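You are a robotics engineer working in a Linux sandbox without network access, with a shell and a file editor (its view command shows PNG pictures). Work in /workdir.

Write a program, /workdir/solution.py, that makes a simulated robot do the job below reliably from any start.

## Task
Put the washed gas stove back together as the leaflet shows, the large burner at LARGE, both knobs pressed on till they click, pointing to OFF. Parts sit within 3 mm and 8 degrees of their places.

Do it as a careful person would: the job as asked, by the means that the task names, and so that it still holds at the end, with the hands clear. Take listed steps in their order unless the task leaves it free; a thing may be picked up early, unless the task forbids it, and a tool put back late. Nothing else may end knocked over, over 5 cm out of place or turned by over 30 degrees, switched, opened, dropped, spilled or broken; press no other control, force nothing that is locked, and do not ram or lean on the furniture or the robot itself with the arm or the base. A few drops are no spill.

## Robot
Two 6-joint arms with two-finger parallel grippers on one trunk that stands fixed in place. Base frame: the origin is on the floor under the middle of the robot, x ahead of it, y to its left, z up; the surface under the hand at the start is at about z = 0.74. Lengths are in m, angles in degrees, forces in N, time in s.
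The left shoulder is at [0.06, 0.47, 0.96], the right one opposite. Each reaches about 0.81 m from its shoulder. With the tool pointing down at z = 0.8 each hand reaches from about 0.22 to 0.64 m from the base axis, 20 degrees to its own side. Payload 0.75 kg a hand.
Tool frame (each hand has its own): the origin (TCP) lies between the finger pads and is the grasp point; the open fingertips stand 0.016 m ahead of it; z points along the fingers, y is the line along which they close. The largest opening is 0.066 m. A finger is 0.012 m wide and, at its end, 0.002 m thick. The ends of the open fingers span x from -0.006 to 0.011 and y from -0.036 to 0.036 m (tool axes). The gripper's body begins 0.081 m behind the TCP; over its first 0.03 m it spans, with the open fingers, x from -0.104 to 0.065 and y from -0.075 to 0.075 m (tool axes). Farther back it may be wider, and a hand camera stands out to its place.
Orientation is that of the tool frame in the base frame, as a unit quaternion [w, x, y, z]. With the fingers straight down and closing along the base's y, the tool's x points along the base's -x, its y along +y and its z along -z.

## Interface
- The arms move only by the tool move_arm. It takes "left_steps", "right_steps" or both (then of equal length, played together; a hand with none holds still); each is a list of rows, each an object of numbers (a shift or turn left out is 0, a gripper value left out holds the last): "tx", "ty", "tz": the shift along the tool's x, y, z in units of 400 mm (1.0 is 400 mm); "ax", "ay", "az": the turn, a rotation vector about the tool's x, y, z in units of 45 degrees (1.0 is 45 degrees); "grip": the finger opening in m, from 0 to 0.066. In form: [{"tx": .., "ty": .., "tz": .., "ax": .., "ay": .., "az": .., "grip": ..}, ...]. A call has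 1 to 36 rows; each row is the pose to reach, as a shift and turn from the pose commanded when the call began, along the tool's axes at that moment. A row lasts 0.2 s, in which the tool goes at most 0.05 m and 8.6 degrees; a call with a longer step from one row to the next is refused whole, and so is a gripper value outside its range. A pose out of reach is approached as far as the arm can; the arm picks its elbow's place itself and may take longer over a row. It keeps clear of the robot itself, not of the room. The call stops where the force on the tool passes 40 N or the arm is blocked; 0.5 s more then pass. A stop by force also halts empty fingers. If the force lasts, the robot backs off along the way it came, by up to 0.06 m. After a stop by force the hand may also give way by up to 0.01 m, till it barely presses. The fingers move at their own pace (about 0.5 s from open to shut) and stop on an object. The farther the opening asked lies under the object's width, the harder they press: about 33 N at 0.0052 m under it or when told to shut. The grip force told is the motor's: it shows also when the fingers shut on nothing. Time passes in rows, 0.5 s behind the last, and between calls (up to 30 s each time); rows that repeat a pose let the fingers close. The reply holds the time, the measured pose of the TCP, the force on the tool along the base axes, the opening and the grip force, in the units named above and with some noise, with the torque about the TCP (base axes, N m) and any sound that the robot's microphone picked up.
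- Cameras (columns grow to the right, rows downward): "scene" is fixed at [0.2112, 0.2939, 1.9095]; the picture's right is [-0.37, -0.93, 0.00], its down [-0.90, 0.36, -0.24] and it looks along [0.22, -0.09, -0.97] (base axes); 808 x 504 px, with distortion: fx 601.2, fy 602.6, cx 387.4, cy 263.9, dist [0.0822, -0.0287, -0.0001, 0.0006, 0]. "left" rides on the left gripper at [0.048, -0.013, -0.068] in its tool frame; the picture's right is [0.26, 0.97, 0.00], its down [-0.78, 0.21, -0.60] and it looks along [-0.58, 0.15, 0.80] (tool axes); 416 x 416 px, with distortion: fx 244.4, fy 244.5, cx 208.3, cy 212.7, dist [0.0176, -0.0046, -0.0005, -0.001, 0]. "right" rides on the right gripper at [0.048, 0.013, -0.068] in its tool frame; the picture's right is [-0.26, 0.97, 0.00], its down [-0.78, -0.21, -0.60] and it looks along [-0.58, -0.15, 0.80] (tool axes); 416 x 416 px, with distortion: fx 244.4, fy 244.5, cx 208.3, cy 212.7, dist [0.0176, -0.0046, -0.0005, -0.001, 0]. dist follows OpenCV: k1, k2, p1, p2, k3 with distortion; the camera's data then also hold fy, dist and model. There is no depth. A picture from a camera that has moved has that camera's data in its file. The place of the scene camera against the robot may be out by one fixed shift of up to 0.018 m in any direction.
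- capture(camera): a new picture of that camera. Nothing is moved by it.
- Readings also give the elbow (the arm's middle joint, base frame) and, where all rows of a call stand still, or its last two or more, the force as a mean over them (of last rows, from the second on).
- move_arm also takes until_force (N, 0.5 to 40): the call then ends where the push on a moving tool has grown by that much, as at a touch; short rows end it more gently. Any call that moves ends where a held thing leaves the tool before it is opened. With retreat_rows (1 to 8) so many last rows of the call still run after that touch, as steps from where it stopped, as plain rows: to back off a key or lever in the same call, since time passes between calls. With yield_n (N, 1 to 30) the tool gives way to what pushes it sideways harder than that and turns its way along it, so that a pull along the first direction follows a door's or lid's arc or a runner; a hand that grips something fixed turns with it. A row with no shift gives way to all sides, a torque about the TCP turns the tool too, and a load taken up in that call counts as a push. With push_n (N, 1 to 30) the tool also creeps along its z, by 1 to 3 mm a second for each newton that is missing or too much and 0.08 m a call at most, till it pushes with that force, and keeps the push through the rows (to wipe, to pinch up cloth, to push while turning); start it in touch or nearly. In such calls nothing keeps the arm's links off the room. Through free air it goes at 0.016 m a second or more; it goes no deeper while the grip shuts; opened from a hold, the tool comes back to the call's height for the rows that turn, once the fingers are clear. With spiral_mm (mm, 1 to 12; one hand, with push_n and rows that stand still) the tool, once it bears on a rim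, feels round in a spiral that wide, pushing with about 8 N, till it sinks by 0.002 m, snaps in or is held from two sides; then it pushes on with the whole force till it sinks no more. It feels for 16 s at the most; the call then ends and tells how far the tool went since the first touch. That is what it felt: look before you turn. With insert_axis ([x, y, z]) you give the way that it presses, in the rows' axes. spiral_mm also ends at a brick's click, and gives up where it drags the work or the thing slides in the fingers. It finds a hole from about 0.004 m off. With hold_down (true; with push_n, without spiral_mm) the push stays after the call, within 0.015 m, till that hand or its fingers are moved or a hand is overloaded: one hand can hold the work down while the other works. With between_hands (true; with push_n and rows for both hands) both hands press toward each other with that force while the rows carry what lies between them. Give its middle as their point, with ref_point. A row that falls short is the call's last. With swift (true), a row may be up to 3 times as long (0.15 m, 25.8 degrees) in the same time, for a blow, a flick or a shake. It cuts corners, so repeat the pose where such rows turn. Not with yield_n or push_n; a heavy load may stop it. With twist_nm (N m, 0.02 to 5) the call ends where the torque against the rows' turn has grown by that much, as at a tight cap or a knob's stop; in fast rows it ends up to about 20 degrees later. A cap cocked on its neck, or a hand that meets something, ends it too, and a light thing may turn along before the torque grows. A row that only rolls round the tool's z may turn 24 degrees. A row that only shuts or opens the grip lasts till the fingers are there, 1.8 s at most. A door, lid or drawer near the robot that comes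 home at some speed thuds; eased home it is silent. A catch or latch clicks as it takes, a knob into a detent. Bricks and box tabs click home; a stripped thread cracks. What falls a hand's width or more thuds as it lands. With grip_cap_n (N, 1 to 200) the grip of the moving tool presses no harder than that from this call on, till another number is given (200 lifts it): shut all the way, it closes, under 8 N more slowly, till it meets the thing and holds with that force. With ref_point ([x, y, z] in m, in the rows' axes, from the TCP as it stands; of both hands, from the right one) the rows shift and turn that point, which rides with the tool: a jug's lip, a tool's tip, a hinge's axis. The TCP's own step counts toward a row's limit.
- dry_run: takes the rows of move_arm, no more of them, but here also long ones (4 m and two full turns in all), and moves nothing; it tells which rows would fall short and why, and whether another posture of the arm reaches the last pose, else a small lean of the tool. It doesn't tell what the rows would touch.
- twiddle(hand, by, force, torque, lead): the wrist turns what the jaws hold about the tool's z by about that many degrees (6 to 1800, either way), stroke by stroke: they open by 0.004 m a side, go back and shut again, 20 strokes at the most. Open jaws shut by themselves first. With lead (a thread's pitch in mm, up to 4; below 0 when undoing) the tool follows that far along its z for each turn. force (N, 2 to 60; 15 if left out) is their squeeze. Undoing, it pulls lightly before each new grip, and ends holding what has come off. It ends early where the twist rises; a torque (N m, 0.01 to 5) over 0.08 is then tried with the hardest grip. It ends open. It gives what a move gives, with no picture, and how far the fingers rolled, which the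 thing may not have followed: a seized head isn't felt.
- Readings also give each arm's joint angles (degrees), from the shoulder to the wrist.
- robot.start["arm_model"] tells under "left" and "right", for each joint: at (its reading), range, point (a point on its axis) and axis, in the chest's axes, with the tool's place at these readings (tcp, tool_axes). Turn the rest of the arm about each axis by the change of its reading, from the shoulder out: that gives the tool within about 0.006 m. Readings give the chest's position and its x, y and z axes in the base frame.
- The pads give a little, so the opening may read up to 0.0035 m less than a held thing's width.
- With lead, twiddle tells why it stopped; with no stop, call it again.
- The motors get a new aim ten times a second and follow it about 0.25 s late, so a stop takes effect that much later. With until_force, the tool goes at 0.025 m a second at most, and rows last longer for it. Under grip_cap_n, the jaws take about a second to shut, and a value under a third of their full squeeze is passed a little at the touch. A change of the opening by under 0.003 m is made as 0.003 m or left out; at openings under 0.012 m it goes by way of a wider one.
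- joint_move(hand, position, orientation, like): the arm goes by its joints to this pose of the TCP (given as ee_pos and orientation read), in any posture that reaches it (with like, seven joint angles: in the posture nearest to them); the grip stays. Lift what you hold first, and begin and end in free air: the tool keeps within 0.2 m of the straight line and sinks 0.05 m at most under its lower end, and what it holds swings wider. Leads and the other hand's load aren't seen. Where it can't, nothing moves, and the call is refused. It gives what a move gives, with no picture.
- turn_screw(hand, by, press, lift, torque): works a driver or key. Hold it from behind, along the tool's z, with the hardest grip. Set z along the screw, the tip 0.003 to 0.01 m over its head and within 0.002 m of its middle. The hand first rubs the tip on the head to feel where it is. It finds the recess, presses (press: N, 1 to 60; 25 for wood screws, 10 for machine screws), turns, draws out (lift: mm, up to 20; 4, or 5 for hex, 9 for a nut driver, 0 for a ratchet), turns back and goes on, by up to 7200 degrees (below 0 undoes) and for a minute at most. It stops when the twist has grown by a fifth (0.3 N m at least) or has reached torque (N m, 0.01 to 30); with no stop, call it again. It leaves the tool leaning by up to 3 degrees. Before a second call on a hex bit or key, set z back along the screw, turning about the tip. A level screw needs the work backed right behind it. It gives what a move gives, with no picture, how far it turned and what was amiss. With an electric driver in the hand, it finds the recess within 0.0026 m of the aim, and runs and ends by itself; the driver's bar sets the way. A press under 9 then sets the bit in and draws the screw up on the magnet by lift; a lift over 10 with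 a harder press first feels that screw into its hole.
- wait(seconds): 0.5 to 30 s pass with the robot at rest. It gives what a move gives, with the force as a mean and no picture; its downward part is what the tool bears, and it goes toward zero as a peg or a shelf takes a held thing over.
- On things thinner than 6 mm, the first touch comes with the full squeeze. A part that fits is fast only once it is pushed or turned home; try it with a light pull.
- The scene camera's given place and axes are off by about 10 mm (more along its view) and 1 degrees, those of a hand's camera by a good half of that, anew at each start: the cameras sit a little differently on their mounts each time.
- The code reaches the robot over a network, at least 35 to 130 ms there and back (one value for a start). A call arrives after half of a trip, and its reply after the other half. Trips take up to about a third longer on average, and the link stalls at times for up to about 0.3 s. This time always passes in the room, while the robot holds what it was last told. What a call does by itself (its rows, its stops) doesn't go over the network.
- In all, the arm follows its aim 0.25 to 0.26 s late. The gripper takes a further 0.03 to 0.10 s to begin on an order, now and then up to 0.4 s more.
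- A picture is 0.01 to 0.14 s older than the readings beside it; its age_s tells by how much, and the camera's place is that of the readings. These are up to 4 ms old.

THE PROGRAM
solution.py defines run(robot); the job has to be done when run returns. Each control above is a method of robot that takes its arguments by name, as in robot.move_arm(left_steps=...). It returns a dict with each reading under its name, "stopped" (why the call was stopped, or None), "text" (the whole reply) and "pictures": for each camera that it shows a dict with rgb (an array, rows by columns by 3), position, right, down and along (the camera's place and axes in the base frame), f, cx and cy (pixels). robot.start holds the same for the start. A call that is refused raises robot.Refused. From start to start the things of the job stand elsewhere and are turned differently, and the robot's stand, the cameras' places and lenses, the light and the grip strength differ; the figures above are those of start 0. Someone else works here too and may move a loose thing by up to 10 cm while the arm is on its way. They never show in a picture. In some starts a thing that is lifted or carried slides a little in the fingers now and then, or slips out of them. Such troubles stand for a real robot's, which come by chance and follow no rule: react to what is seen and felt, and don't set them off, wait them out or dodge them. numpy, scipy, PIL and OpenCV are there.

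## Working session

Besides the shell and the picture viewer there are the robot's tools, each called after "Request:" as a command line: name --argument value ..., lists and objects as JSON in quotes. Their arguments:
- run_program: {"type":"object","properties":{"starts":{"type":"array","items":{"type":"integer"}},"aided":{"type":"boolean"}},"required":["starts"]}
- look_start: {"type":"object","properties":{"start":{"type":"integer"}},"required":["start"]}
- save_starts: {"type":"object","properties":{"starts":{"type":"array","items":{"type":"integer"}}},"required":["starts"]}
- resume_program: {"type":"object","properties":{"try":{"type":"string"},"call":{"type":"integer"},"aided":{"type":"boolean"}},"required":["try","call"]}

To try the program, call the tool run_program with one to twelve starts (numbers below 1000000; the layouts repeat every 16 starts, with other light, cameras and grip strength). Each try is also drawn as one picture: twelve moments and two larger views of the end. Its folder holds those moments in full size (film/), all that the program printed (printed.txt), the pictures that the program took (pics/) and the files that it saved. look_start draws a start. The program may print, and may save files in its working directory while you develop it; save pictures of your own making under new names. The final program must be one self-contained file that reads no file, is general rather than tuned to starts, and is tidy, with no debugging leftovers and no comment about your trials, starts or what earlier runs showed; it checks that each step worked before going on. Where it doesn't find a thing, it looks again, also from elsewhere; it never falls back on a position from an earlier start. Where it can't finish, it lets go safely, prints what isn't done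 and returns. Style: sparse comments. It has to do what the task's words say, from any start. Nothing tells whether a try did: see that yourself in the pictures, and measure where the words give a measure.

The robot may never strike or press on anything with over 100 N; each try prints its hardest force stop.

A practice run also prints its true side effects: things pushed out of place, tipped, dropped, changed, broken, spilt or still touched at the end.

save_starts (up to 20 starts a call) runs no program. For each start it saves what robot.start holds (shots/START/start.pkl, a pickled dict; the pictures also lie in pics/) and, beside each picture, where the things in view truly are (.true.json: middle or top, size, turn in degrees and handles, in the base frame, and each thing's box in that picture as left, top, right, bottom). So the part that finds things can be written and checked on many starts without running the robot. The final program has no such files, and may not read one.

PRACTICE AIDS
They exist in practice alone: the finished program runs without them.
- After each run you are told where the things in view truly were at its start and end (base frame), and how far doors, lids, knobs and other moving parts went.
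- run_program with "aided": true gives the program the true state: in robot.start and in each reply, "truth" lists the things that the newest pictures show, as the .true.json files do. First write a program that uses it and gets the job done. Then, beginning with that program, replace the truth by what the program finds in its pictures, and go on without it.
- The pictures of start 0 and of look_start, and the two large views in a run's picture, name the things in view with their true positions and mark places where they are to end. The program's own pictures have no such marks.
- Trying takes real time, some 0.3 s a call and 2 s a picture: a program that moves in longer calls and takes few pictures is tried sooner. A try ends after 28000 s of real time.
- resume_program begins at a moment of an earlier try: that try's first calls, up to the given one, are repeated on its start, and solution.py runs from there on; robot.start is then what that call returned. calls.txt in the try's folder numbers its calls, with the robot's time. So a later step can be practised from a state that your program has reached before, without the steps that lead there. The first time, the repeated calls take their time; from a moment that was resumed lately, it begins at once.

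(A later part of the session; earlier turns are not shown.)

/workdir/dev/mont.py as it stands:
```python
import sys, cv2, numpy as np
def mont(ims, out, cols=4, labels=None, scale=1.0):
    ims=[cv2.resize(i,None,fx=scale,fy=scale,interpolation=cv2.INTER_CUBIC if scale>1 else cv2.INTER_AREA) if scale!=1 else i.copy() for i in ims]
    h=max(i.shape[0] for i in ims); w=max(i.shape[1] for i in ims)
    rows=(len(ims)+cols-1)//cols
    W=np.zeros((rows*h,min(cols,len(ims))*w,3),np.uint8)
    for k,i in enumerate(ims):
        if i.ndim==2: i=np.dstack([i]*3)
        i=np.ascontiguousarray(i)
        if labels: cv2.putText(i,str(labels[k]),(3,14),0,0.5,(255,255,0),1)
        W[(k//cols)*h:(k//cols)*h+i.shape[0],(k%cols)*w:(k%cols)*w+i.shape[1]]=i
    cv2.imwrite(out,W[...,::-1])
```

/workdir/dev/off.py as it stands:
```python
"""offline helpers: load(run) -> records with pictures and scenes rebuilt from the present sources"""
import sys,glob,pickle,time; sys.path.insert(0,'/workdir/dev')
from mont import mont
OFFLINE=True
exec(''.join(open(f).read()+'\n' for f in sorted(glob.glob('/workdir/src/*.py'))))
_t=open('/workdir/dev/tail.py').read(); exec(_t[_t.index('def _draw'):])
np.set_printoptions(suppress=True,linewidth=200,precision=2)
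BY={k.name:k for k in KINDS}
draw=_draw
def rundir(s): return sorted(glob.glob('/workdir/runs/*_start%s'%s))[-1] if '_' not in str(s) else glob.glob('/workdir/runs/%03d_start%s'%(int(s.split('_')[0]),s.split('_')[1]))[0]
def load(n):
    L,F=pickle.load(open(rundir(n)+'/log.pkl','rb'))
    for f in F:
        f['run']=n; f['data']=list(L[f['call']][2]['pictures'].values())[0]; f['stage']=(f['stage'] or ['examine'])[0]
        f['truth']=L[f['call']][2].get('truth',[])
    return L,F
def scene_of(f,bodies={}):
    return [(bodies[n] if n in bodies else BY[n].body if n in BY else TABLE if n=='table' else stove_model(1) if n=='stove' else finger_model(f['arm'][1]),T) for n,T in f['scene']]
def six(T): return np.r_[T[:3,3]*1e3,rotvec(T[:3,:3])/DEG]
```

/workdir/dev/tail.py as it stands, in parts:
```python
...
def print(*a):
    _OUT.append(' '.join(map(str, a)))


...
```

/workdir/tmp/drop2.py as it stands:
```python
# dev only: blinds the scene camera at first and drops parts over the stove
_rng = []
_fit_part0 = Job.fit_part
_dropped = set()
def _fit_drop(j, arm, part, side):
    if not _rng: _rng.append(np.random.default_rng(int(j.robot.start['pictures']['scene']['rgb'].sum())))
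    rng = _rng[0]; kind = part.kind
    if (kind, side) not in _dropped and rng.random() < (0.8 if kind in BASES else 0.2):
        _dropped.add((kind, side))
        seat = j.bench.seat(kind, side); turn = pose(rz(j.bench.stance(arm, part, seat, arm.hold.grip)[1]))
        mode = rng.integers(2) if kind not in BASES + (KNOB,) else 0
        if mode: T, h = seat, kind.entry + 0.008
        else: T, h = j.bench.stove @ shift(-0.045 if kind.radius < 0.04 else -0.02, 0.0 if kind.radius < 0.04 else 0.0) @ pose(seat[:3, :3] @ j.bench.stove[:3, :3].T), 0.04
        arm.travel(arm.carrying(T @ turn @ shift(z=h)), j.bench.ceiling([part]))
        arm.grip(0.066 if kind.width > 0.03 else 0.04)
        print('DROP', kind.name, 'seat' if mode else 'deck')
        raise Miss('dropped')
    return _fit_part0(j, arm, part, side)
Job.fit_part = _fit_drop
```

```bash
cd /workdir; cat > tmp/q.py <<'E'
import sys; sys.path.insert(0,'/workdir/dev')
from off import *
for run in ('032_start5608','032_start5609'):
    L,F=pickle.load(open(f'/workdir/runs/{run}/log.pkl','rb')); tr=open(f'/workdir/runs/{run}/trace.txt').read().split('\n')
    last={}
    for i,(n,kw,r) in enumerate(L):
        for t in r.get('truth',[]):
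            if 'knob' in t['name']:
                c=np.array(t['centre']); key=c[1]>0.0 if run[-1]=='8' else c[1]>-0.03
                if key in last and np.linalg.norm(c-last[key][1])>0.0025:
                    print(run,'knob moved between',last[key][0],i,last[key][1]*1e3,c*1e3)
                    print('   ',[l[:70] for l in tr if l[:3].strip().isdigit() and last[key][0]-12<=int(l[:3])<=i and ('PICK' in l or 'PUT' in l or 'EXAM' in l)])
                last[key]=(i,c)
E
python3 tmp/q.py
```

```text
032_start5608 knob moved between 216 217 [310. -24. 758.] [305. -15. 758.]
    ["206   EXAMINE small burner base -> 1 ['0.38/146', '0.53/108', '0.25/13", '206 PICK small burner base left tilt 54 t=557']
032_start5608 knob moved between 240 241 [297. 271. 759.] [294. 272. 758.]
    ["231   EXAMINE small burner base -> 1 ['0.37/138', '0.54/112', '0.32/11", '231 PICK small burner base left tilt 57 t=628']
032_start5609 knob moved between 133 134 [ 322. -123.  758.] [ 315. -116.  758.]
    ["121   EXAMINE large burner base -> 1 ['0.27/152', '0.66/126', '0.27/12", '121 PICK large burner base right tilt 54 t=339']
```

```bash
cd /workdir && wc -l src/*.py dev/*.py dev/build.sh tmp/tip3.py tmp/drop2.py && cat dev/build.sh && ls | head -50
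```

```text
   316 src/a_geom.py
   360 src/b_vision.py
   263 src/c_arm.py
   182 src/d_plan.py
   541 src/e_job.py
    56 dev/base0.py
    88 dev/base1.py
    59 dev/dims.py
    18 dev/geo.py
    12 dev/mont.py
    19 dev/off.py
    24 dev/sagfit.py
    34 dev/score.py
     8 dev/show.py
    14 dev/slips.py
   147 dev/tail.py
   209 dev/vis1.py
     7 dev/build.sh
    55 tmp/tip3.py
    19 tmp/drop2.py
  2431 total
#!/bin/bash
# build.sh [dev|final] [extra.py]
cd /workdir
out=solution.py; : > $out
for f in src/*.py $2; do [ -s $out ] && printf '\n\n' >> $out; cat $f >> $out; done
[ "$1" = dev ] && cat dev/tail.py >> $out
python3 -m py_compile $out && wc -l $out
__pycache__
dev
pics
runs
shots
solution.py
src
start0
tmp
```

```bash
cd /workdir && cat src/a_geom.py
```

```text
"""Puts a two-burner gas stove back together in the order of its leaflet.

Every part is found and followed by fitting the outline of a simple solid model to
the pictures. The arms calibrate themselves on the stove first; each part is then
steered onto its seat by the hand camera and checked after it has been let go.
"""
from collections import namedtuple

import cv2
import numpy as np
from scipy.optimize import least_squares
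from scipy.spatial.transform import Rotation

MM = 1e-3
DEG = np.pi / 180
BOARD_Z = 0.746
DECK = 0.0553
UP = np.array([0, 0, 1.0])


class Miss(Exception):
    """A step did not work and has to be tried afresh."""


# ---------------------------------------------------------------- poses

def rx(a):
    c, s = np.cos(a * DEG), np.sin(a * DEG)
    return np.array([[1, 0, 0], [0, c, -s], [0, s, c]])


def ry(a):
    c, s = np.cos(a * DEG), np.sin(a * DEG)
    return np.array([[c, 0, s], [0, 1, 0], [-s, 0, c]])


def rz(a):
    c, s = np.cos(a * DEG), np.sin(a * DEG)
    return np.array([[c, -s, 0], [s, c, 0], [0, 0, 1]])


def rotvec(R):
    return Rotation.from_matrix(R).as_rotvec()


def pose(R=None, p=(0, 0, 0)):
    T = np.eye(4)
    if R is not None:
        T[:3, :3] = R
    T[:3, 3] = p
    return T


def shift(x=0.0, y=0.0, z=0.0):
    return pose(None, (x, y, z))


def inv(T):
    return pose(T[:3, :3].T, -T[:3, :3].T @ T[:3, 3])


def apply(T, X):
    return np.asarray(X, float) @ T[:3, :3].T + T[:3, 3]


def nudge(x):
    return pose(cv2.Rodrigues(np.asarray(x[3:6], float))[0], x[:3])


def twist(T):
    return np.r_[T[:3, 3], rotvec(T[:3, :3])]


def between(A, B, f):
    turn = cv2.Rodrigues(rotvec(A[:3, :3].T @ B[:3, :3]) * f)[0]
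    return pose(A[:3, :3] @ turn, A[:3, 3] + f * (B[:3, 3] - A[:3, 3]))


def yaw_of(T):
    return np.arctan2(T[1, 0] - T[0, 1], T[0, 0] + T[1, 1]) / DEG


def lean_of(T):
    return np.arccos(np.clip(T[2, 2], -1, 1)) / DEG


def level(T):
    return pose(rz(yaw_of(T)), T[:3, 3])


def wrap(a, period=360):
    return (a + period / 2) % period - period / 2


def pointing(azimuth, tilt):
    """Tool axes for fingers that lean `tilt` degrees from straight down toward `azimuth`."""
    return rz(azimuth) @ ry(-tilt) @ np.diag([-1.0, 1.0, -1.0])


def spread(*sigmas):
    """Prior of a pose from three shifts in mm and three turns in degrees."""
    return np.array(sigmas, float) * [MM, MM, MM, DEG, DEG, DEG]


def grid(*axes):
    return np.stack(np.meshgrid(*axes), -1).reshape(-1, len(axes))


# ---------------------------------------------------------------- solids (given in mm)

# How each material looks: brightness, red against blue, red against green.
ANY, BLACK, BRASS, STEEL, ALU, BOARD, BLUE, RED, WHITE, GLOSS = range(10)
LOOK = np.array([[1.15, 0.15, 0.1], [0.3, 0.12, 0.1], [0.9, 0.85, 0.4], [1.2, 0.28, 0.2],
                 [1.15, 0.2, 0.12], [1.15, -0.08, -0.1], [0.85, -0.65, -0.35],
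                 [0.4, 0.6, 0.9], [1.6, 0.15, 0.1], [0.7, 0.25, 0.15]])


class Tube:
    def __init__(self, material, r, z0, z1, bore=0.0, at=(0, 0)):
        self.material = material
        self.r, self.z0, self.z1, self.bore = r * MM, z0 * MM, z1 * MM, bore * MM
        self.centre = np.array([*at, 0.0]) * MM
        n = int(np.clip(4.5 * r, 32, 220))
        a = np.arange(n) * 2 * np.pi / n
        out, along = np.c_[np.cos(a), np.sin(a), 0 * a], np.c_[-np.sin(a), np.cos(a), 0 * a]
        self.flat = bool(z1 - z0 < 0.3)
        rims = [(r, z) for r in (self.r, self.bore) if r for z in (self.z0, self.z1)[self.flat:]]
        self.points = np.vstack([out * r + [0, 0, z] for r, z in rims]) + self.centre
        self.steps = np.vstack([along * r * 2 * np.pi / n for r, _ in rims])

    def hit(self, eye, d):
        o = eye - self.centre
        a = d[:, 0] ** 2 + d[:, 1] ** 2 + 1e-12
        b, c = (o[0] * d[:, 0] + o[1] * d[:, 1]) / a, (o[0] ** 2 + o[1] ** 2) / a
        dz = np.where(np.abs(d[:, 2]) < 1e-9, 1e-9, d[:, 2])
        ta, tb = (self.z0 - o[2]) / dz, (self.z1 - o[2]) / dz
        half = np.sqrt(np.maximum(b * b - c + self.r ** 2 / a, 0))
        t0, t1 = np.maximum(np.minimum(ta, tb), -b - half), np.minimum(np.maximum(ta, tb), -b + half)
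        if self.bore:
            half = np.sqrt(np.maximum(b * b - c + self.bore ** 2 / a, 0))
            t0 = np.where(np.abs(t0 + b) < half, half - b, t0)
        return np.where((t0 < t1) & (t0 > 0), t0, np.inf)

    def edges(self, eye):
        o = eye - self.centre
        far = np.hypot(o[0], o[1])
        if self.flat or far < self.r * 1.05:
            return self.points, self.steps
        n = max(2, int((self.z1 - self.z0) / (1.2 * MM)))
        z = np.tile(self.z0 + (np.arange(n) + 0.5) / n * (self.z1 - self.z0), 2)
        a = np.repeat(np.arctan2(o[1], o[0]) + np.array([-1, 1]) * np.arccos(self.r / far), n)
        sides = np.c_[self.r * np.cos(a), self.r * np.sin(a), z] + self.centre
        up = np.tile([0, 0, (self.z1 - self.z0) / n], (2 * n, 1))
        return np.vstack([self.points, sides]), np.vstack([self.steps, up])


class GlossyWall(Tube):
    """A wall that mirrors the ground at grazing angles, so that its foot shows only from the side."""

    def edges(self, eye):
        foot = slice(len(self.points) // 4)
        P, steps = self.points[foot], self.steps[foot]
        facing = ((eye - P)[:, :2] * P[:, :2]).sum(1) > 0.3 * self.r * np.linalg.norm(eye - P, axis=1)
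        return P[facing], steps[facing]


class Box:
    """A box, or a frustum where `top` gives other x and y bounds for its upper face.

    A backdrop is seen a little farther away than it is, so that it never hides what stands on it.
    """

    def __init__(self, material, lo, hi, marks, yaw=0, top=None, backdrop=False):
        self.material, self.recess = material, 0.025 * backdrop
        x0, y0, x1, y1 = top or (lo[0], lo[1], hi[0], hi[1])
        V = [(x, y, lo[2]) for y in (lo[1], hi[1]) for x in (lo[0], hi[0])]
        V = np.array(V + [(x, y, hi[2]) for y in (y0, y1) for x in (x0, x1)]) @ rz(yaw).T * MM
        a, b, c = V[np.array([(0, 2, 4), (1, 3, 5), (0, 1, 4), (2, 3, 6), (0, 1, 2), (4, 5, 6)]).T]
        N = np.cross(b - a, c - a)
        self.normals = N * (np.sign((N * (a - V.mean(0))).sum(1)) / np.linalg.norm(N, axis=1))[:, None]
        self.offsets = (self.normals * a).sum(1)
        runs = [(V[i], (V[i | bit] - V[i]) / n, k) for bit, n in zip((1, 2, 4), marks)
                for i in range(8) if not i & bit for k in range(n)]
        self.points = np.array([v + (k + 0.5) * e for v, e, k in runs]).reshape(-1, 3)
        self.steps = np.array([e for _, e, _ in runs]).reshape(-1, 3)

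    def hit(self, eye, d):
        k = d @ self.normals.T
        t = (self.offsets - self.normals @ eye) / np.where(np.abs(k) < 1e-9, 1e-9, k)
        t0, t1 = np.where(k <= -1e-9, t, -np.inf).max(1), np.where(k > -1e-9, t, np.inf).min(1)
        return np.where((t0 < t1) & (t0 > 0), t0 + self.recess, np.inf)

    def edges(self, eye):
        return self.points, self.steps


class Turned:
    """Another solid, moved to the pose T."""

    def __init__(self, solid, T):
        self.solid, self.T, self.material = solid, T, solid.material

    def hit(self, eye, d):
        return self.solid.hit(apply(inv(self.T), eye), d @ self.T[:3, :3])

    def edges(self, eye):
        P, steps = self.solid.edges(apply(inv(self.T), eye))
        return apply(self.T, P), steps @ self.T[:3, :3].T


def finger_model(opening):
    w, body = opening / MM / 2, []
    for s in (1, -1):
        for z0, z1, marks in ((-30, 16, (8, 0, 40)), (-62, -30, (0, 0, 0))):
            ends = []
            for z in (z0, z1):
                f = (16 - z) / 46
                y = sorted((s * (w + 0.1 + 4.35 * f), s * (w + 1.85 + 19.6 * f)))
                ends.append((-2.2 - 16 * f, y[0], 7.8 + 9.4 * f, y[1]))
            body.append(Box(BLACK, (*ends[0][:2], z0), (*ends[0][2:], z1), marks, top=ends[1]))
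    return body


# The stove's frame: origin in the middle of its deck, x toward its back, y to its left.
JET_X, SPINDLE_X, BURNER_Y, DOT_Y = 28.5, -87.1, 100.0, 168.0
HALF_DEPTH, HALF_WIDTH = 115.4, 200.9
LEAFLET_X = 134.0
TABLE = [Box(BOARD, (-298, -438, -62), (362, 438, -DECK / MM), (0, 0, 0), backdrop=True),
         Box(WHITE, (LEAFLET_X, -205, -56), (LEAFLET_X + 2, 205, 210), (0, 0, 0), top=(345, -205, 347, 205))]


def stove_model(large):
    x, y = HALF_DEPTH, HALF_WIDTH
    body = [Box(STEEL, (-x, -y, -5.8), (x, y, 0), (40, 70, 0), backdrop=True),
            Box(RED, (3 - x, 3 - y, -45), (x - 3, y - 3, -5.8), (0, 0, 0), backdrop=True)]
    for s in (1, -1):
        body += [Tube(BRASS, 13.65, 0, 15.6, at=(JET_X, s * BURNER_Y)),
                 Tube(BRASS, 12.45, 15.6, 16.85, at=(JET_X, s * BURNER_Y)),
                 Tube(BLACK, 10.85, 0, 2.9, at=(SPINDLE_X, s * BURNER_Y)),
                 Tube(STEEL, 3.85, 2.9, 15.5, at=(SPINDLE_X, s * BURNER_Y)),
                 Tube(BLUE, 7.95 if s == large else 5.95, 0, 0.1, at=(SPINDLE_X, s * DOT_Y))]
    return body


class Kind:
    """A sort of part, in mm.

    period: turn in degrees after which it looks the same (0: round); grips: place of the
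    fingertips, azimuth and sideways lean of the hand in the part's frame; width: thickness
    between the pads; seat: height of its foot over the deck when fitted; entry: how far over
    that it meets what guides it; farther: how much too far off its shading makes it seem there.
    """

    def __init__(self, name, body, radius, height, period, grips, width, seat, entry, farther):
        self.name, self.body, self.period = name, body, period
        self.radius, self.height, self.width = radius * MM, height * MM, width * MM
        self.grips = [(np.array(p) * MM, azimuth, lean) for p, azimuth, lean in grips]
        self.seat, self.entry, self.farther = seat * MM, entry * MM, farther * MM
        self.material = body[0].material
        self.opening = min(0.066, self.width + 0.018)
        self.proper, self.lie, self.falls = self, np.eye(4), []

    def may_fall(self, waist, *leans):
        """Adds the shapes in which the part can lie after a fall; its widest disc is `waist` over its foot."""
        for lean in leans:
            T = pose(ry(lean) @ rz(90)) @ shift(z=-waist * MM)
            z = apply(T, np.vstack([solid.points for solid in self.body] + [UP * self.height]))[:, 2] / MM
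            T = shift(z=-z.min() * MM) @ T
            grips = [((0, 0, max(1.5, -z.min() - 7)), azimuth, 0) for azimuth in (0, 180)]
            fall = Kind(self.name, [Turned(solid, T) for solid in self.body], self.radius / MM, np.ptp(z),
                        360 * (lean < 180), grips, 2 * self.radius / MM, 0, 0, 0)
            fall.proper, fall.lie = self, T
            self.falls.append(fall)
        return self


# Radii of the circles that show on the underside of a burner base and of a cap.
BASE_MOUTH, CAP_STUB = 15.5, 9


def base_kind(size, r):
    body = [Tube(ALU, 19.6, 0, 17.4), Tube(ALU, r, 17.4, 23.9), Tube(ALU, 9.2, 23.9, 29.55, 5.85),
            Tube(BLACK, 5.85, 29.35, 29.45)]
    kind = Kind(size + " burner base", body, r, 29.6, 0, [((0, 0, 13.5), 0, 0)], 2 * r, 2.4, 14.3, 0.6)
    return kind.may_fall(20.6, 180, np.arctan2(17.4, r - 19.6) / DEG)


def ring_kind(size, r):
    body = [Tube(BRASS, r, 0, 12.8, 11.1)]
    return Kind(size + " flame ring", body, r, 12.8, 0, [((0, 0, 3), 0, 0)], 2 * r, 26.4, 5.7, 0.95).may_fall(6.4, 180, 90)


def cap_kind(size, r):
    body = [Tube(BLACK, r, 6.7, 12.9), Tube(BLACK, CAP_STUB, 0, 6.7)]
    return Kind(size + " burner cap", body, r, 15.5, 0, [((0, 0, 5), 0, 0)], 2 * r, 32.7, 6.5, 1.2).may_fall(9.8, 180)


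# A pan hangs a little askew in the pinch on its rim; the hand leans so that it stays level.
PAN = Kind("drip pan", [GlossyWall(BLACK, 59.7, 3.2, 10.8, 56.7), Tube(GLOSS, 59.7, 10.8, 10.81, 56.7),
                        Tube(BLACK, 56.7, 0, 1.8, 15.25), Tube(GLOSS, 56.7, 1.8, 1.81, 15.25)], 59.7, 11.6, 0,
           [((0, 58.2, 1.5), 0, -6.5), ((0, -58.2, 1.5), 0, 6.5)], 2.5, 0, 16.7, 0.3)
SUPPORT = Kind("pan support", [Tube(BLACK, 69.1, 0, 7.2, 61.3)]
               + [Box(BLACK, (62.4, -3.7, 7.2), (68.4, 3.7, 46), (0, 0, 14), a) for a in range(0, 360, 90)]
               + [Box(BLACK, (34.7, -3.7, 46), (68.4, 3.7, 59.3), (14, 3, 6), a) for a in range(0, 360, 90)],
               69, 61, 90, [((-43, 0, 46), 0, 0)], 7.5, 0, 11.6, 0.4)
KNOB = Kind("knob", [Tube(BLACK, 18.6, 0, 5.9), Box(BLACK, (-16.9, -6.95, 5.9), (16.9, 6.95, 24.6), (20, 8, 10)),
                     Box(WHITE, (2.8, -1.7, 24.6), (16.7, 1.7, 24.8), (12, 3, 0))],
            18.6, 24.8, 360, [((0, 0, 10), 0, 0), ((0, 0, 10), 180, 0)], 14, 2.2, 13.3, 1.2)
BASES = base_kind("large", 28.1), base_kind("small", 21.05)
RINGS = ring_kind("large", 27.2), ring_kind("small", 20)
CAPS = cap_kind("large", 29.1), cap_kind("small", 22)
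# The leaflet's steps, each as (part for the large burner, part for the small one).
STEPS = [(PAN, PAN), BASES, RINGS, CAPS, (SUPPORT, SUPPORT), (KNOB, KNOB)]
KINDS = [PAN, *BASES, *RINGS, *CAPS, SUPPORT, KNOB]
```

```bash
cd /workdir && cat src/d_plan.py
```

```text
# ---------------------------------------------------------------- the bench and the ways across it

TILTS = (0, 10, 18, 24, 30, 35, 40, 45, 50, 54, 57)
Leg = namedtuple("Leg", "cost part arm grip end")
NO_WAY = Leg(np.inf, None, None, None, None)


class Part:
    def __init__(self, kind, T):
        self.kind, self.T = kind, T
        # How far the part ended from where it was seen in the fingers, when last let go on its seat.
        self.bias = np.zeros(3)

    @property
    def on_stove(self):
        return self.T[2, 3] > BOARD_Z + DECK / 2


def grip_pose(grip, tilt):
    """The tool in the frame of the part that it holds."""
    tips, azimuth, lean = grip
    R = rx(lean) @ pointing(azimuth, tilt)
    return pose(R, tips + UP * (5 * np.cos(tilt * DEG) + 7 * np.sin(tilt * DEG)) * MM - R @ PAD)


def cheapest(*legs):
    return min(legs, key=lambda leg: leg.cost)


class Bench:
    """Where the stove, the loose parts and the parts fitted on each side are."""

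    def __init__(self, stove, large):
        self.stove, self.large, self.body = stove, large, stove_model(large)
        self.loose, self.fitted = [], {1: [], -1: []}

    def parts(self, skip=()):
        return [p for p in self.loose + self.fitted[1] + self.fitted[-1] if p not in skip]

    def lacking(self, kind):
        return sum(step.count(kind) for step in STEPS) - sum(p.kind is kind for p in self.parts())

    def due(self, side):
        """The kinds of part that come next on one side."""
        return (STEPS + [()])[len(self.fitted[side])]

    def scenery(self, view, skip=()):
        things = [(self.body, self.stove), (TABLE, self.stove)] + [(p.kind.body, p.T) for p in self.parts(skip)]
        return [(body, view @ T) for body, T in things]

    def seat(self, kind, side):
        x = SPINDLE_X if kind is KNOB else JET_X
        return self.stove @ pose(rz(45 if kind is SUPPORT else 0), (x * MM, side * BURNER_Y * MM, kind.seat))

    def guide(self, kind, side):
        """The seat of a part, drawn toward the fitted part that guides it."""
        seat = self.seat(kind, side)
        for p in self.fitted[side]:
            if kind in RINGS and p.kind in BASES or kind in CAPS and p.kind in RINGS or (kind, p.kind) == (SUPPORT, PAN):
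                seat[:2, 3] += 0.6 * (p.T - seat)[:2, 3]
        return seat

    def sits(self, part, side, within):
        kind, off = part.kind, inv(self.seat(part.kind, side)) @ part.T
        turned = abs(wrap(yaw_of(off), kind.period)) if kind.period else 0
        return np.linalg.norm(off[:2, 3]) < within and abs(off[2, 3]) < 2.6 * MM and max(lean_of(off), turned) < 5

    def ceiling(self, skip=()):
        """A height at which a hand clears everything on the bench."""
        return max([self.stove[2, 3] + 0.017] + [p.T[2, 3] + p.kind.height for p in self.parts(skip)]) + 0.022

    def room(self, X, skip=(), deck=True):
        """How near the points X come to anything but the board."""
        S = apply(inv(self.stove), X) / MM
        gaps = [np.maximum(X[:, 0] - 0.19, X[:, 2] - 0.84),
                np.maximum(0.78 * (LEAFLET_X - S[:, 0]) + 0.62 * (S[:, 2] + DECK / MM), np.abs(S[:, 1]) - 215) * MM]
        if deck:
            gaps.append((np.abs(S) - [HALF_DEPTH + 8, HALF_WIDTH, 0] + np.minimum(S, 0) * [0, 0, 2]).max(1) * MM)
        for x, radius in ((JET_X, 14), (SPINDLE_X, 11)):
            gaps.append(np.maximum(np.hypot(S[:, 0] - x, np.abs(S[:, 1]) - BURNER_Y) - radius, S[:, 2] - 17) * MM)
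        for p in self.parts(skip):
            d = X - p.T[:3, 3]
            gaps.append(np.maximum(np.hypot(d[:, 0], d[:, 1]) - p.kind.radius, d[:, 2] - p.kind.height))
        return min(g.min() for g in gaps)

    def stance(self, arm, part, T, grip):
        """The best of the equal ways to hold a part at T by `grip`: (cost, turn about its axis)."""
        kind, wrist, best = part.kind, apply(grip, [0, 0, -HAND]), (np.inf, 0)
        if np.linalg.norm(T[:2, 3] - arm.shoulder[:2]) - np.linalg.norm(wrist[:2]) > UPPER + FORE + 0.02:
            return best
        points = hand_points(arm.side, kind.opening)
        skip = [part] + [p for p in self.parts() if np.linalg.norm((p.T - T)[:2, 3]) < (0.06 if p.kind is PAN else 0.012)]
        on_stove = T[2, 3] > BOARD_Z + DECK / 2
        seated = on_stove and min(np.linalg.norm((self.seat(kind, s) - T)[:2, 3]) for s in (1, -1)) < 0.012
        headroom = apply(T @ grip, points[24:])[:, 2].min() - BOARD_Z - DECK * on_stove
        lift = shift(z=max(0.03, self.ceiling([part]) - T[2, 3]))
        for turn in np.arange(0, 360, kind.period or 10):
            tool = T @ pose(rz(turn)) @ grip
            slack = arm.slack(tool)
            if slack > 0:
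                slack = min(slack, arm.slack(lift @ tool))
            if slack > 0:
                room = min(headroom, self.room(apply(tool, points[24 * seated:]), skip, not on_stove))
                if room > 3 * MM:
                    q = arm.inverse(tool)
                    cost = 12 / (slack + 3) + 0.01 / min(room, 0.03) + (q[3] / 90) ** 2 + (q[5] / 200) ** 2
                    best = min(best, (cost, turn))
        return best

    def holds(self, arms, part, T, tilts):
        """All ways to hold a part at T, best first."""
        legs = [Leg(self.stance(arm, part, T, grip)[0] + ((tilt - 18) / 25) ** 2, part, arm, grip, T)
                for arm in arms for tilt in tilts for grip in (grip_pose(g, tilt) for g in part.kind.grips)]
        return sorted((leg for leg in legs if leg.cost < np.inf), key=lambda leg: leg.cost)

    def extend(self, holds, T):
        """The best of some holds if the part is to be held at T as well."""
        best = NO_WAY
        for leg in holds:
            if leg.cost < best.cost:
                best = cheapest(best, leg._replace(cost=leg.cost + self.stance(leg.arm, leg.part, T, leg.grip)[0]))
        return best

    def free_spots(self, part):
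        """Poses in which a part can be put down on the board, each with a cost for being hemmed in."""
        r, period = part.kind.radius, part.kind.period
        step = 0.04 if part.kind is SUPPORT else max(0.015, 0.06 - r)
        for x, y in grid(np.arange(-0.29 + r, 0.1, step), np.arange(-0.43 + r, 0.43 - r, step)):
            T = self.stove @ shift(x, y, -DECK)
            gap = self.room(T[None, :3, 3], [part]) - r
            if gap > 0.008 and x < -HALF_DEPTH * MM or gap > 0.04:
                for turn in np.arange(0, period or 1, 30):
                    yield 0.015 / min(gap, 0.03), T @ pose(rz(turn))

    def plan(self, arms, part, goal):
        """The next leg of a part: to its goal, or to a place where it can be taken in a better way."""
        last = self.holds(arms, part, goal, TILTS[2:])
        best = self.extend(last, part.T)
        if best.cost > 6 and last:
            first = self.holds(arms, part, part.T, TILTS)
            for cost, T in self.free_spots(part):
                cost += self.extend(last[:4], T).cost
                if cost + 1 < best.cost:
                    leg = self.extend(first, T)
                    best = cheapest(best, leg._replace(cost=cost + leg.cost, end=T))
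        return best

    def righting(self, arms, part):
        """A leg that turns a fallen part so far that it drops on its foot; it ends with a pose of the tool."""
        outside, best = np.vstack([solid.points for solid in part.kind.proper.body]), NO_WAY
        spots = [(cost + np.linalg.norm((apply(inv(self.stove), T[:3, 3])[:2] + [0.18, 0]) / [0.04, 0.3]) ** 2, T)
                 for cost, T in self.free_spots(part)]
        spots.sort(key=lambda spot: spot[0])
        for leg in self.holds(arms, part, part.T, TILTS):
            held = inv(leg.grip) @ part.kind.lie
            tool = min((pose(pointing(0, tilt)) @ shift(*-PAD) for tilt in range(-60, 46, 5)),
                       key=lambda T: lean_of(T @ held))
            lean, foot = lean_of(tool @ held), apply(tool @ held, outside)[:, 2].min()
            drop = max(0.0, 8 * MM + foot - apply(tool, hand_points(leg.arm.side, 0.066))[:, 2].min())
            tool = shift(z=drop - foot) @ tool
            for cost, T in spots if lean < 72 else ():
                cost += leg.cost + (lean / 15) ** 2 + drop / 0.005
                if cost < best.cost:
                    more, turn = self.stance(leg.arm, part, T, tool)
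                    best = cheapest(best, leg._replace(cost=cost + more, end=T @ pose(rz(turn)) @ tool))
        return best

    def make_room(self, arms, part, goal):
        """A leg that clears a place between the arms for a part that has to change hands."""
        best = NO_WAY
        for other in sorted(self.loose, key=lambda p: abs(p.T[1, 3] + 0.03)):
            if other is part or best.arm:
                continue
            self.loose.remove(other)
            then = self.plan(arms, part, goal)
            self.loose.append(other)
            first = self.holds(arms, other, other.T, TILTS)[:6] if then.arm else []
            for cost, T in self.free_spots(other) if first else ():
                if min(np.linalg.norm((T - U)[:2, 3]) for U in (then.end, part.T, other.T)) > 0.15:
                    leg = self.extend(first, T)
                    best = cheapest(best, leg._replace(cost=cost + leg.cost, end=T))
        return best
```

```bash
cd /workdir && sed -n 1,290p src/e_job.py
```

```text
# ---------------------------------------------------------------- the job

# Views of the stove for calibration: turn from the straight way, tilt, distance.
VIEWS = ((0, 8, 0.31), (-28, 0, 0.26), (28, 4, 0.27), (0, 26, 0.31), (10, -8, 0.21), (-14, 16, 0.23))
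# Places on the board, in the stove's frame, that each hand looks at when a part is not found.
LOOKOUTS = ((-0.2, 0.09), (-0.2, 0.33), (0.03, 0.33), (-0.22, 0.2))


class Track:
    """How the bench lies off its place as one arm sees it near a seat: x moves it about that seat."""

    def __init__(self, centre):
        self.centre, self.x, self.fresh = centre, np.zeros(6), True
        self.mean, self.cov = np.zeros(6), np.diag(spread(3, 3, 2, 0.3, 0.3, 0.4) ** 2)

    def at(self, x):
        return self.centre @ nudge(x) @ inv(self.centre)

    @property
    def error(self):
        return self.at(self.x)

    def update(self, x, cov):
        self.x, self.mean[:3], self.fresh = x, x[:3], False
        self.cov[:3, :3] = cov[:3, :3] + np.diag(np.array([0.5, 0.5, 0.4]) * MM) ** 2


class Hold:
    """How a part sits in the fingers: x moves it about the pads, as far as they let it."""

    def __init__(self, part, grip, tool, seen):
        self.part, self.grip, self.origin, self.x, self.match = part, grip, tool, np.zeros(6), 0.8
        self.nominal = shift(*(inv(tool) @ seen - inv(grip))[:3, 3] * [part.kind is not PAN, 0, 1]) @ inv(grip)
        self.pads = pose(pointing(0, 180 - lean_of(grip)).T, PAD)
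        self.sigma = spread(*{PAN: (1, 0.4, 1.5, 3, 3, 2), SUPPORT: (2, 0.4, 2, 1.5, 4, 1)}.get(
            part.kind, (2, 0.4, 2, 1.5, 4, 1 if part.kind.period else 0)))

    def at(self, x):
        return self.pads @ nudge(x) @ inv(self.pads) @ self.nominal

    @property
    def T(self):
        return self.at(self.x)


class Job:
    def __init__(self, robot):
        self.robot, self.arms = robot, [Arm(robot, "left"), Arm(robot, "right")]
        self.bench = self.eye = self.first_guess = self.out = self.last_held = None
        self.views, self.dropped = [], set()

    # ------------------------------------------------------------ getting ready

    @staticmethod
    def rest_pose(arm):
        return pose(pointing(90 * arm.side, 0), arm.shoulder + [0, 0.28 * arm.side, 0.03])

    def park(self):
        if self.out:
            self.out.travel(self.rest_pose(self.out), self.bench.ceiling() + 0.02 if self.bench else 0.93)
            self.out = None

    def use(self, arm):
        if self.out is not arm:
            self.park()
        self.out = arm

    def scene_picture(self):
        return Picture(self.robot.capture(camera="scene")["pictures"]["scene"])

    def find_fingers(self, arm):
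        """Corrects the hand camera's place on the hand by the fingers that it sees."""
        pic = arm.look()[0]
        body, T = arm.fingers()
        steps = np.arange(-14, 14.1, 1.4) * MM
        T = T @ scan(pic, [(body, T)], 0, grid(steps, steps, steps), blur=2.5)
        T, fit = fit_body(pic, body, T, [], spread(10, 10, 10, 0.3, 0.3, 0.3), (10, 6, 4, 3))
        if fit.match[0] > 0.5:
            arm.mount = inv(T)

    def stove_lookouts(self):
        """Pictures that may show the stove, each with its camera's pose and the fingers in it."""
        pic = self.scene_picture()
        yield pic, pic.T, []
        for arm in self.arms:
            for azimuth in np.multiply((25, 45, 10), -arm.side):
                self.use(arm)
                arm.travel(pose(pointing(azimuth, 10), arm.shoulder + rz(azimuth) @ [0.28, 0, 0.12]), 0.93)
                yield *arm.look(), [arm.fingers()]

    def start_up(self):
        for arm in self.arms:
            arm.jump(shift(z=0.02) @ arm.pose)
            arm.travel(self.rest_pose(arm), 0.93, 0.066)
        for view in self.stove_lookouts():
            match, stove, large = find_stove(*view)
            if match > 0.3:
                break
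        else:
            raise Miss("the stove was not found")
        self.first_guess = pose(rz(yaw_of(stove)), (*stove[:2, 3], BOARD_Z + DECK))
        self.bench = Bench(self.first_guess, large)
        for arm in self.arms:
            self.calibrate(arm)
        self.park()
        pic = self.scene_picture()
        fit = fit_stove(pic, self.bench.body, inv(pic.T) @ self.bench.stove, [], 60)
        self.eye = self.bench.stove @ inv(fit.scene[0][1]) if fit.match[0] > 0.3 else pic.T

    def look_at(self, arm, target, distance, turn=0, tilts=range(-5, 45, 5), aside=15):
        """Points the hand camera at `target`, as steeply as it can; `aside` degrees keep it clear of the fingers."""
        way = (target - arm.shoulder) * [1, 1, 0]
        for back in np.arange(30) * 0.01:
            for tilt in tilts:
                T = pose(pointing(np.arctan2(way[1], way[0]) / DEG + turn, tilt))
                T[:3, 3] = target - apply(T @ arm.mount, rx(aside)[:, 2] * distance)
                T[2, 3] = max(T[2, 3], 0.91, self.bench.ceiling() + 0.03)
                T[:3, 3] += (back if arm.inverse(T)[2] > 90 else -back) * way / np.linalg.norm(way)
                if arm.slack(T) >= 8:
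                    self.use(arm)
                    arm.travel(T, max(0.89, self.bench.ceiling()), 0.066)
                    return True
        return False

    def calibrate(self, arm):
        """Looks at the stove from several postures and finds the offsets of the arm's joints."""
        for turn, tilt, distance in VIEWS:
            if not self.look_at(arm, apply(self.bench.stove, [-0.03, 0.06 * arm.side, 0]), distance, turn, [tilt], 0):
                continue
            if not any(a is arm for a, *_ in self.views):
                self.find_fingers(arm)
            pic, camera = arm.look()
            fit = fit_stove(pic, self.bench.body, inv(camera) @ self.bench.stove, [arm.fingers()], 54)
            if fit.match[0] > 0.5 and fit.seen[0] > 100:
                self.views.append((arm, arm.inverse(arm.read), fit.scene[0][1], fit.cov))
                self.solve_offsets()
        if sum(a is arm for a, *_ in self.views) < 2:
            raise Miss("the %s hand could not make out the stove" % arm.name)

    def solve_offsets(self):
        play = np.diag(spread(1, 1, 1, 0.3, 0.3, 0.3) ** 2)
        weights = [np.linalg.cholesky(np.linalg.inv(cov + play)).T for *_, cov in self.views]
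        prior = np.r_[np.full(12, 2.5), 0.02, 0.02, 1.0]

        def stove_at(x):
            return self.first_guess @ pose(rz(x[14]), (x[12], x[13], 0))

        def misfit(u):
            x = u * prior
            out = [u]
            for (arm, q, T, _), W in zip(self.views, weights):
                camera = arm.forward(q + x[:12].reshape(2, 6)[self.arms.index(arm)]) @ arm.mount
                out.append(W @ twist(inv(camera @ T) @ stove_at(x)))
            return np.concatenate(out)

        x = least_squares(misfit, np.zeros(15), loss="soft_l1", f_scale=2).x * prior
        self.arms[0].offsets, self.arms[1].offsets = x[:6], x[6:12]
        self.bench.stove = stove_at(x)

    # ------------------------------------------------------------ finding the parts

    def lookouts(self):
        """Pictures of the board, each with its camera's pose and the fingers in it."""
        self.park()
        yield self.scene_picture(), self.eye, []
        for arm in self.arms:
            for x, y in LOOKOUTS:
                if self.look_at(arm, apply(self.bench.stove, [x, y * arm.side, -DECK]), 0.29):
                    yield *arm.look(), [arm.fingers()]

    def search_round(self, part):
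        """Looks for a part round the place where it was last held: on its seat first, then on deck and board."""
        bench, kind, found = self.bench, part.kind.proper, []
        place = apply(inv(bench.stove), part.T[:3, 3]) * [1, 1, 0]
        target, side = apply(bench.stove, place), 1 if place[1] > 0 else -1
        arm = min(self.arms, key=lambda a: np.linalg.norm(a.shoulder - target))
        if not self.look_at(arm, target, 0.25):
            return found
        pic, camera = arm.look()
        others, flat = bench.scenery(inv(camera)) + [arm.fingers()], spread(4, 4, 1.5, 0.5, 0.5, 8)
        if kind in bench.due(side):
            T, fit = home_in(pic, kind, inv(camera) @ bench.seat(kind, side), others, 5, flat)
            if fit.match[0] > 0.15 and filled(pic, kind, T, others) > 0.8:
                return [(2.0, kind, level(camera @ T))]
        steps = np.arange(-2, 3) * 0.03
        for x, y, _ in place + grid(steps, steps, [0]):
            start = inv(camera) @ bench.stove @ shift(x, y, -DECK * (abs(x) > HALF_DEPTH * MM or abs(y) > HALF_WIDTH * MM))
            tries = [(shape, *home_in(pic, shape, start, others, 15, flat), 0.1 * (shape is not kind))
                     for shape in [kind] + kind.falls]
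            for shape, T, fit, doubt in tries + [(kind, *home_in_askew(pic, kind, start, others, 15), 0.1)]:
                score, T = fit.match[0] + filled(pic, shape, T, others) - doubt, upright(shape, camera @ T)
                room = bench.room(apply(T, [UP * kind.height / 2]), deck=False)
                if score > 1.05 and fit.seen[0] > 10 and room > 0.3 * kind.radius:
                    found.append((score + 0.1, kind, T))
        return found

    def survey(self):
        """Finds the loose parts afresh, and goes on looking while one is in doubt."""
        bench, found, trail = self.bench, [], self.last_held
        bench.loose = []
        wanted = {kind: bench.lacking(kind) for kind in KINDS if bench.lacking(kind)}

        def best():
            return [f for kind, count in wanted.items() for f in [f for f in distinct(found) if f[1] is kind][:count]]

        def complete():
            return sum(score > 1.25 for score, _, _ in best()) == sum(wanted.values())

        for pic, camera, fingers in self.lookouts():
            stove, table, *rest = bench.scenery(inv(camera))
            shapes = [shape for kind in wanted for shape in [kind] + kind.falls * (kind in self.dropped)]
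            found += find_parts(pic, camera, [stove] + rest + fingers, table, shapes)
            if trail and not complete():
                found, trail = found + self.search_round(trail), None
            if complete():
                break
        bench.loose = [Part(kind, T) for _, kind, T in best()]

    # ------------------------------------------------------------ taking a part

    def sight(self, arm, part, across):
        """Gives the pose of a lying part as the hand camera sees it, and notes its place."""
        pic, camera = arm.look()
        others = self.bench.scenery(inv(camera), [part]) + [arm.fingers()]
        turns = turns_about(UP, np.arange(-20, 21, 10) if part.kind.period and across > 8 else (0,))
        T, fit = home_in(pic, part.kind, inv(camera) @ part.T, others, across, spread(4, 4, 3, 1, 1, 6),
                         (-4, 0, 4) if across > 8 else (-2.5, 0, 2.5), turns)
        if fit.match[0] < 0.25 and (fit.match[0] < 0.15 or filled(pic, part.kind, T, others) < 0.93):
            T, fit = home_in_askew(pic, part.kind, inv(camera) @ part.T, others, across)
            if fit.match[0] < 0.4 and (fit.match[0] < 0.25 or filled(pic, part.kind, T, others) < 0.85):
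                raise Miss("the %s is not where it was" % part.kind.name)
        seen = upright(part.kind, camera @ T)
        part.T = shift(z=(part.T - seen)[2, 3]) @ seen
        return seen

    def hover(self, arm, part, grip, back=0.0):
        """Brings the open fingers over a part, or `back` short of it; gives the best of the grips equal to `grip`."""
        self.use(arm)
        grip = pose(rz(self.bench.stance(arm, part, part.T, grip)[1])) @ grip
        tool = shift(z=0.05) @ part.T @ grip
        tool[:2, 3] -= back * tool[:2, 2]
        arm.travel(arm.raised(tool, BOARD_Z + 0.075), self.bench.ceiling(), part.kind.opening)
        return grip

    def examine(self, part):
        """Looks from low down whether a part stands upright or has fallen over."""
        holds = [leg for tilts in (TILTS[7:], TILTS[:7]) for leg in self.bench.holds(self.arms, part, part.T, tilts)]
        for _, _, arm, grip, _ in holds[:1]:
            self.hover(arm, part, grip, 0.05)
            pic, camera = arm.look()
            others = self.bench.scenery(inv(camera), [part]) + [arm.fingers()]
            part.kind, T = how_it_lies(pic, part.kind.proper, inv(camera) @ part.T, others)
            if part.kind is not part.kind.proper:
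                part.T = shift(z=(part.T - camera @ T)[2, 3]) @ level(camera @ T)

    def pick(self, arm, part, grip):
        kind, grip = part.kind, self.hover(arm, part, grip)
        seen = self.sight(arm, part, 10 if part.on_stove else 18)
        arm.steer(shift(z=0.022) @ seen @ grip, PAD, 1.5 * MM, 2)
        for look in range(5):
            # From just over the ground, a part cannot be told from its shadow.
            if (arm.pose @ arm.mount - seen)[2, 3] > 0.028:
                seen = self.sight(arm, part, 5)
            off = apply(arm.pose, PAD) - apply(seen @ grip, PAD)
            if np.hypot(*off[:2]) < (1.8 + 0.4 * look) * MM and abs(off[2]) < (1 + 0.6 * look) * MM:
                break
            arm.steer(seen @ grip, PAD, 1 * MM, 3, kind is PAN)
        else:
            raise Miss("the fingers did not get round the " + kind.name)
        arm.grip(0.0)
        arm.hold = Hold(part, grip, arm.pose, seen)
        if not arm.holding:
            raise Miss("the fingers did not close on the " + kind.name)
        self.last_held = part
        arm.steer(shift(z=0.03) @ arm.pose, PAD, tries=1)
        self.check_hold(arm)

    def check_hold(self, arm, pic=None, camera=None):
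        """Measures how the part sits in the fingers, and searches more widely if it seems to have slid."""
        if pic is None:
            pic, camera = arm.look()
        hold, kind = arm.hold, arm.hold.part.kind
        others = self.bench.scenery(inv(camera), [hold.part]) + [arm.fingers()]

        def fit_from(start, reaches):
            return Fit(pic, lambda x: [(kind.body, inv(arm.mount) @ hold.at(x))] + others, hold.sigma, 1, reaches, start)

        best = fit_from(hold.x, (6, 4, 3, 2))
        if best.match[0] < hold.match - 0.1:
            for drop, swing in grid((0, -3, -6), (-14, -7, 0, 7, 14)):
```

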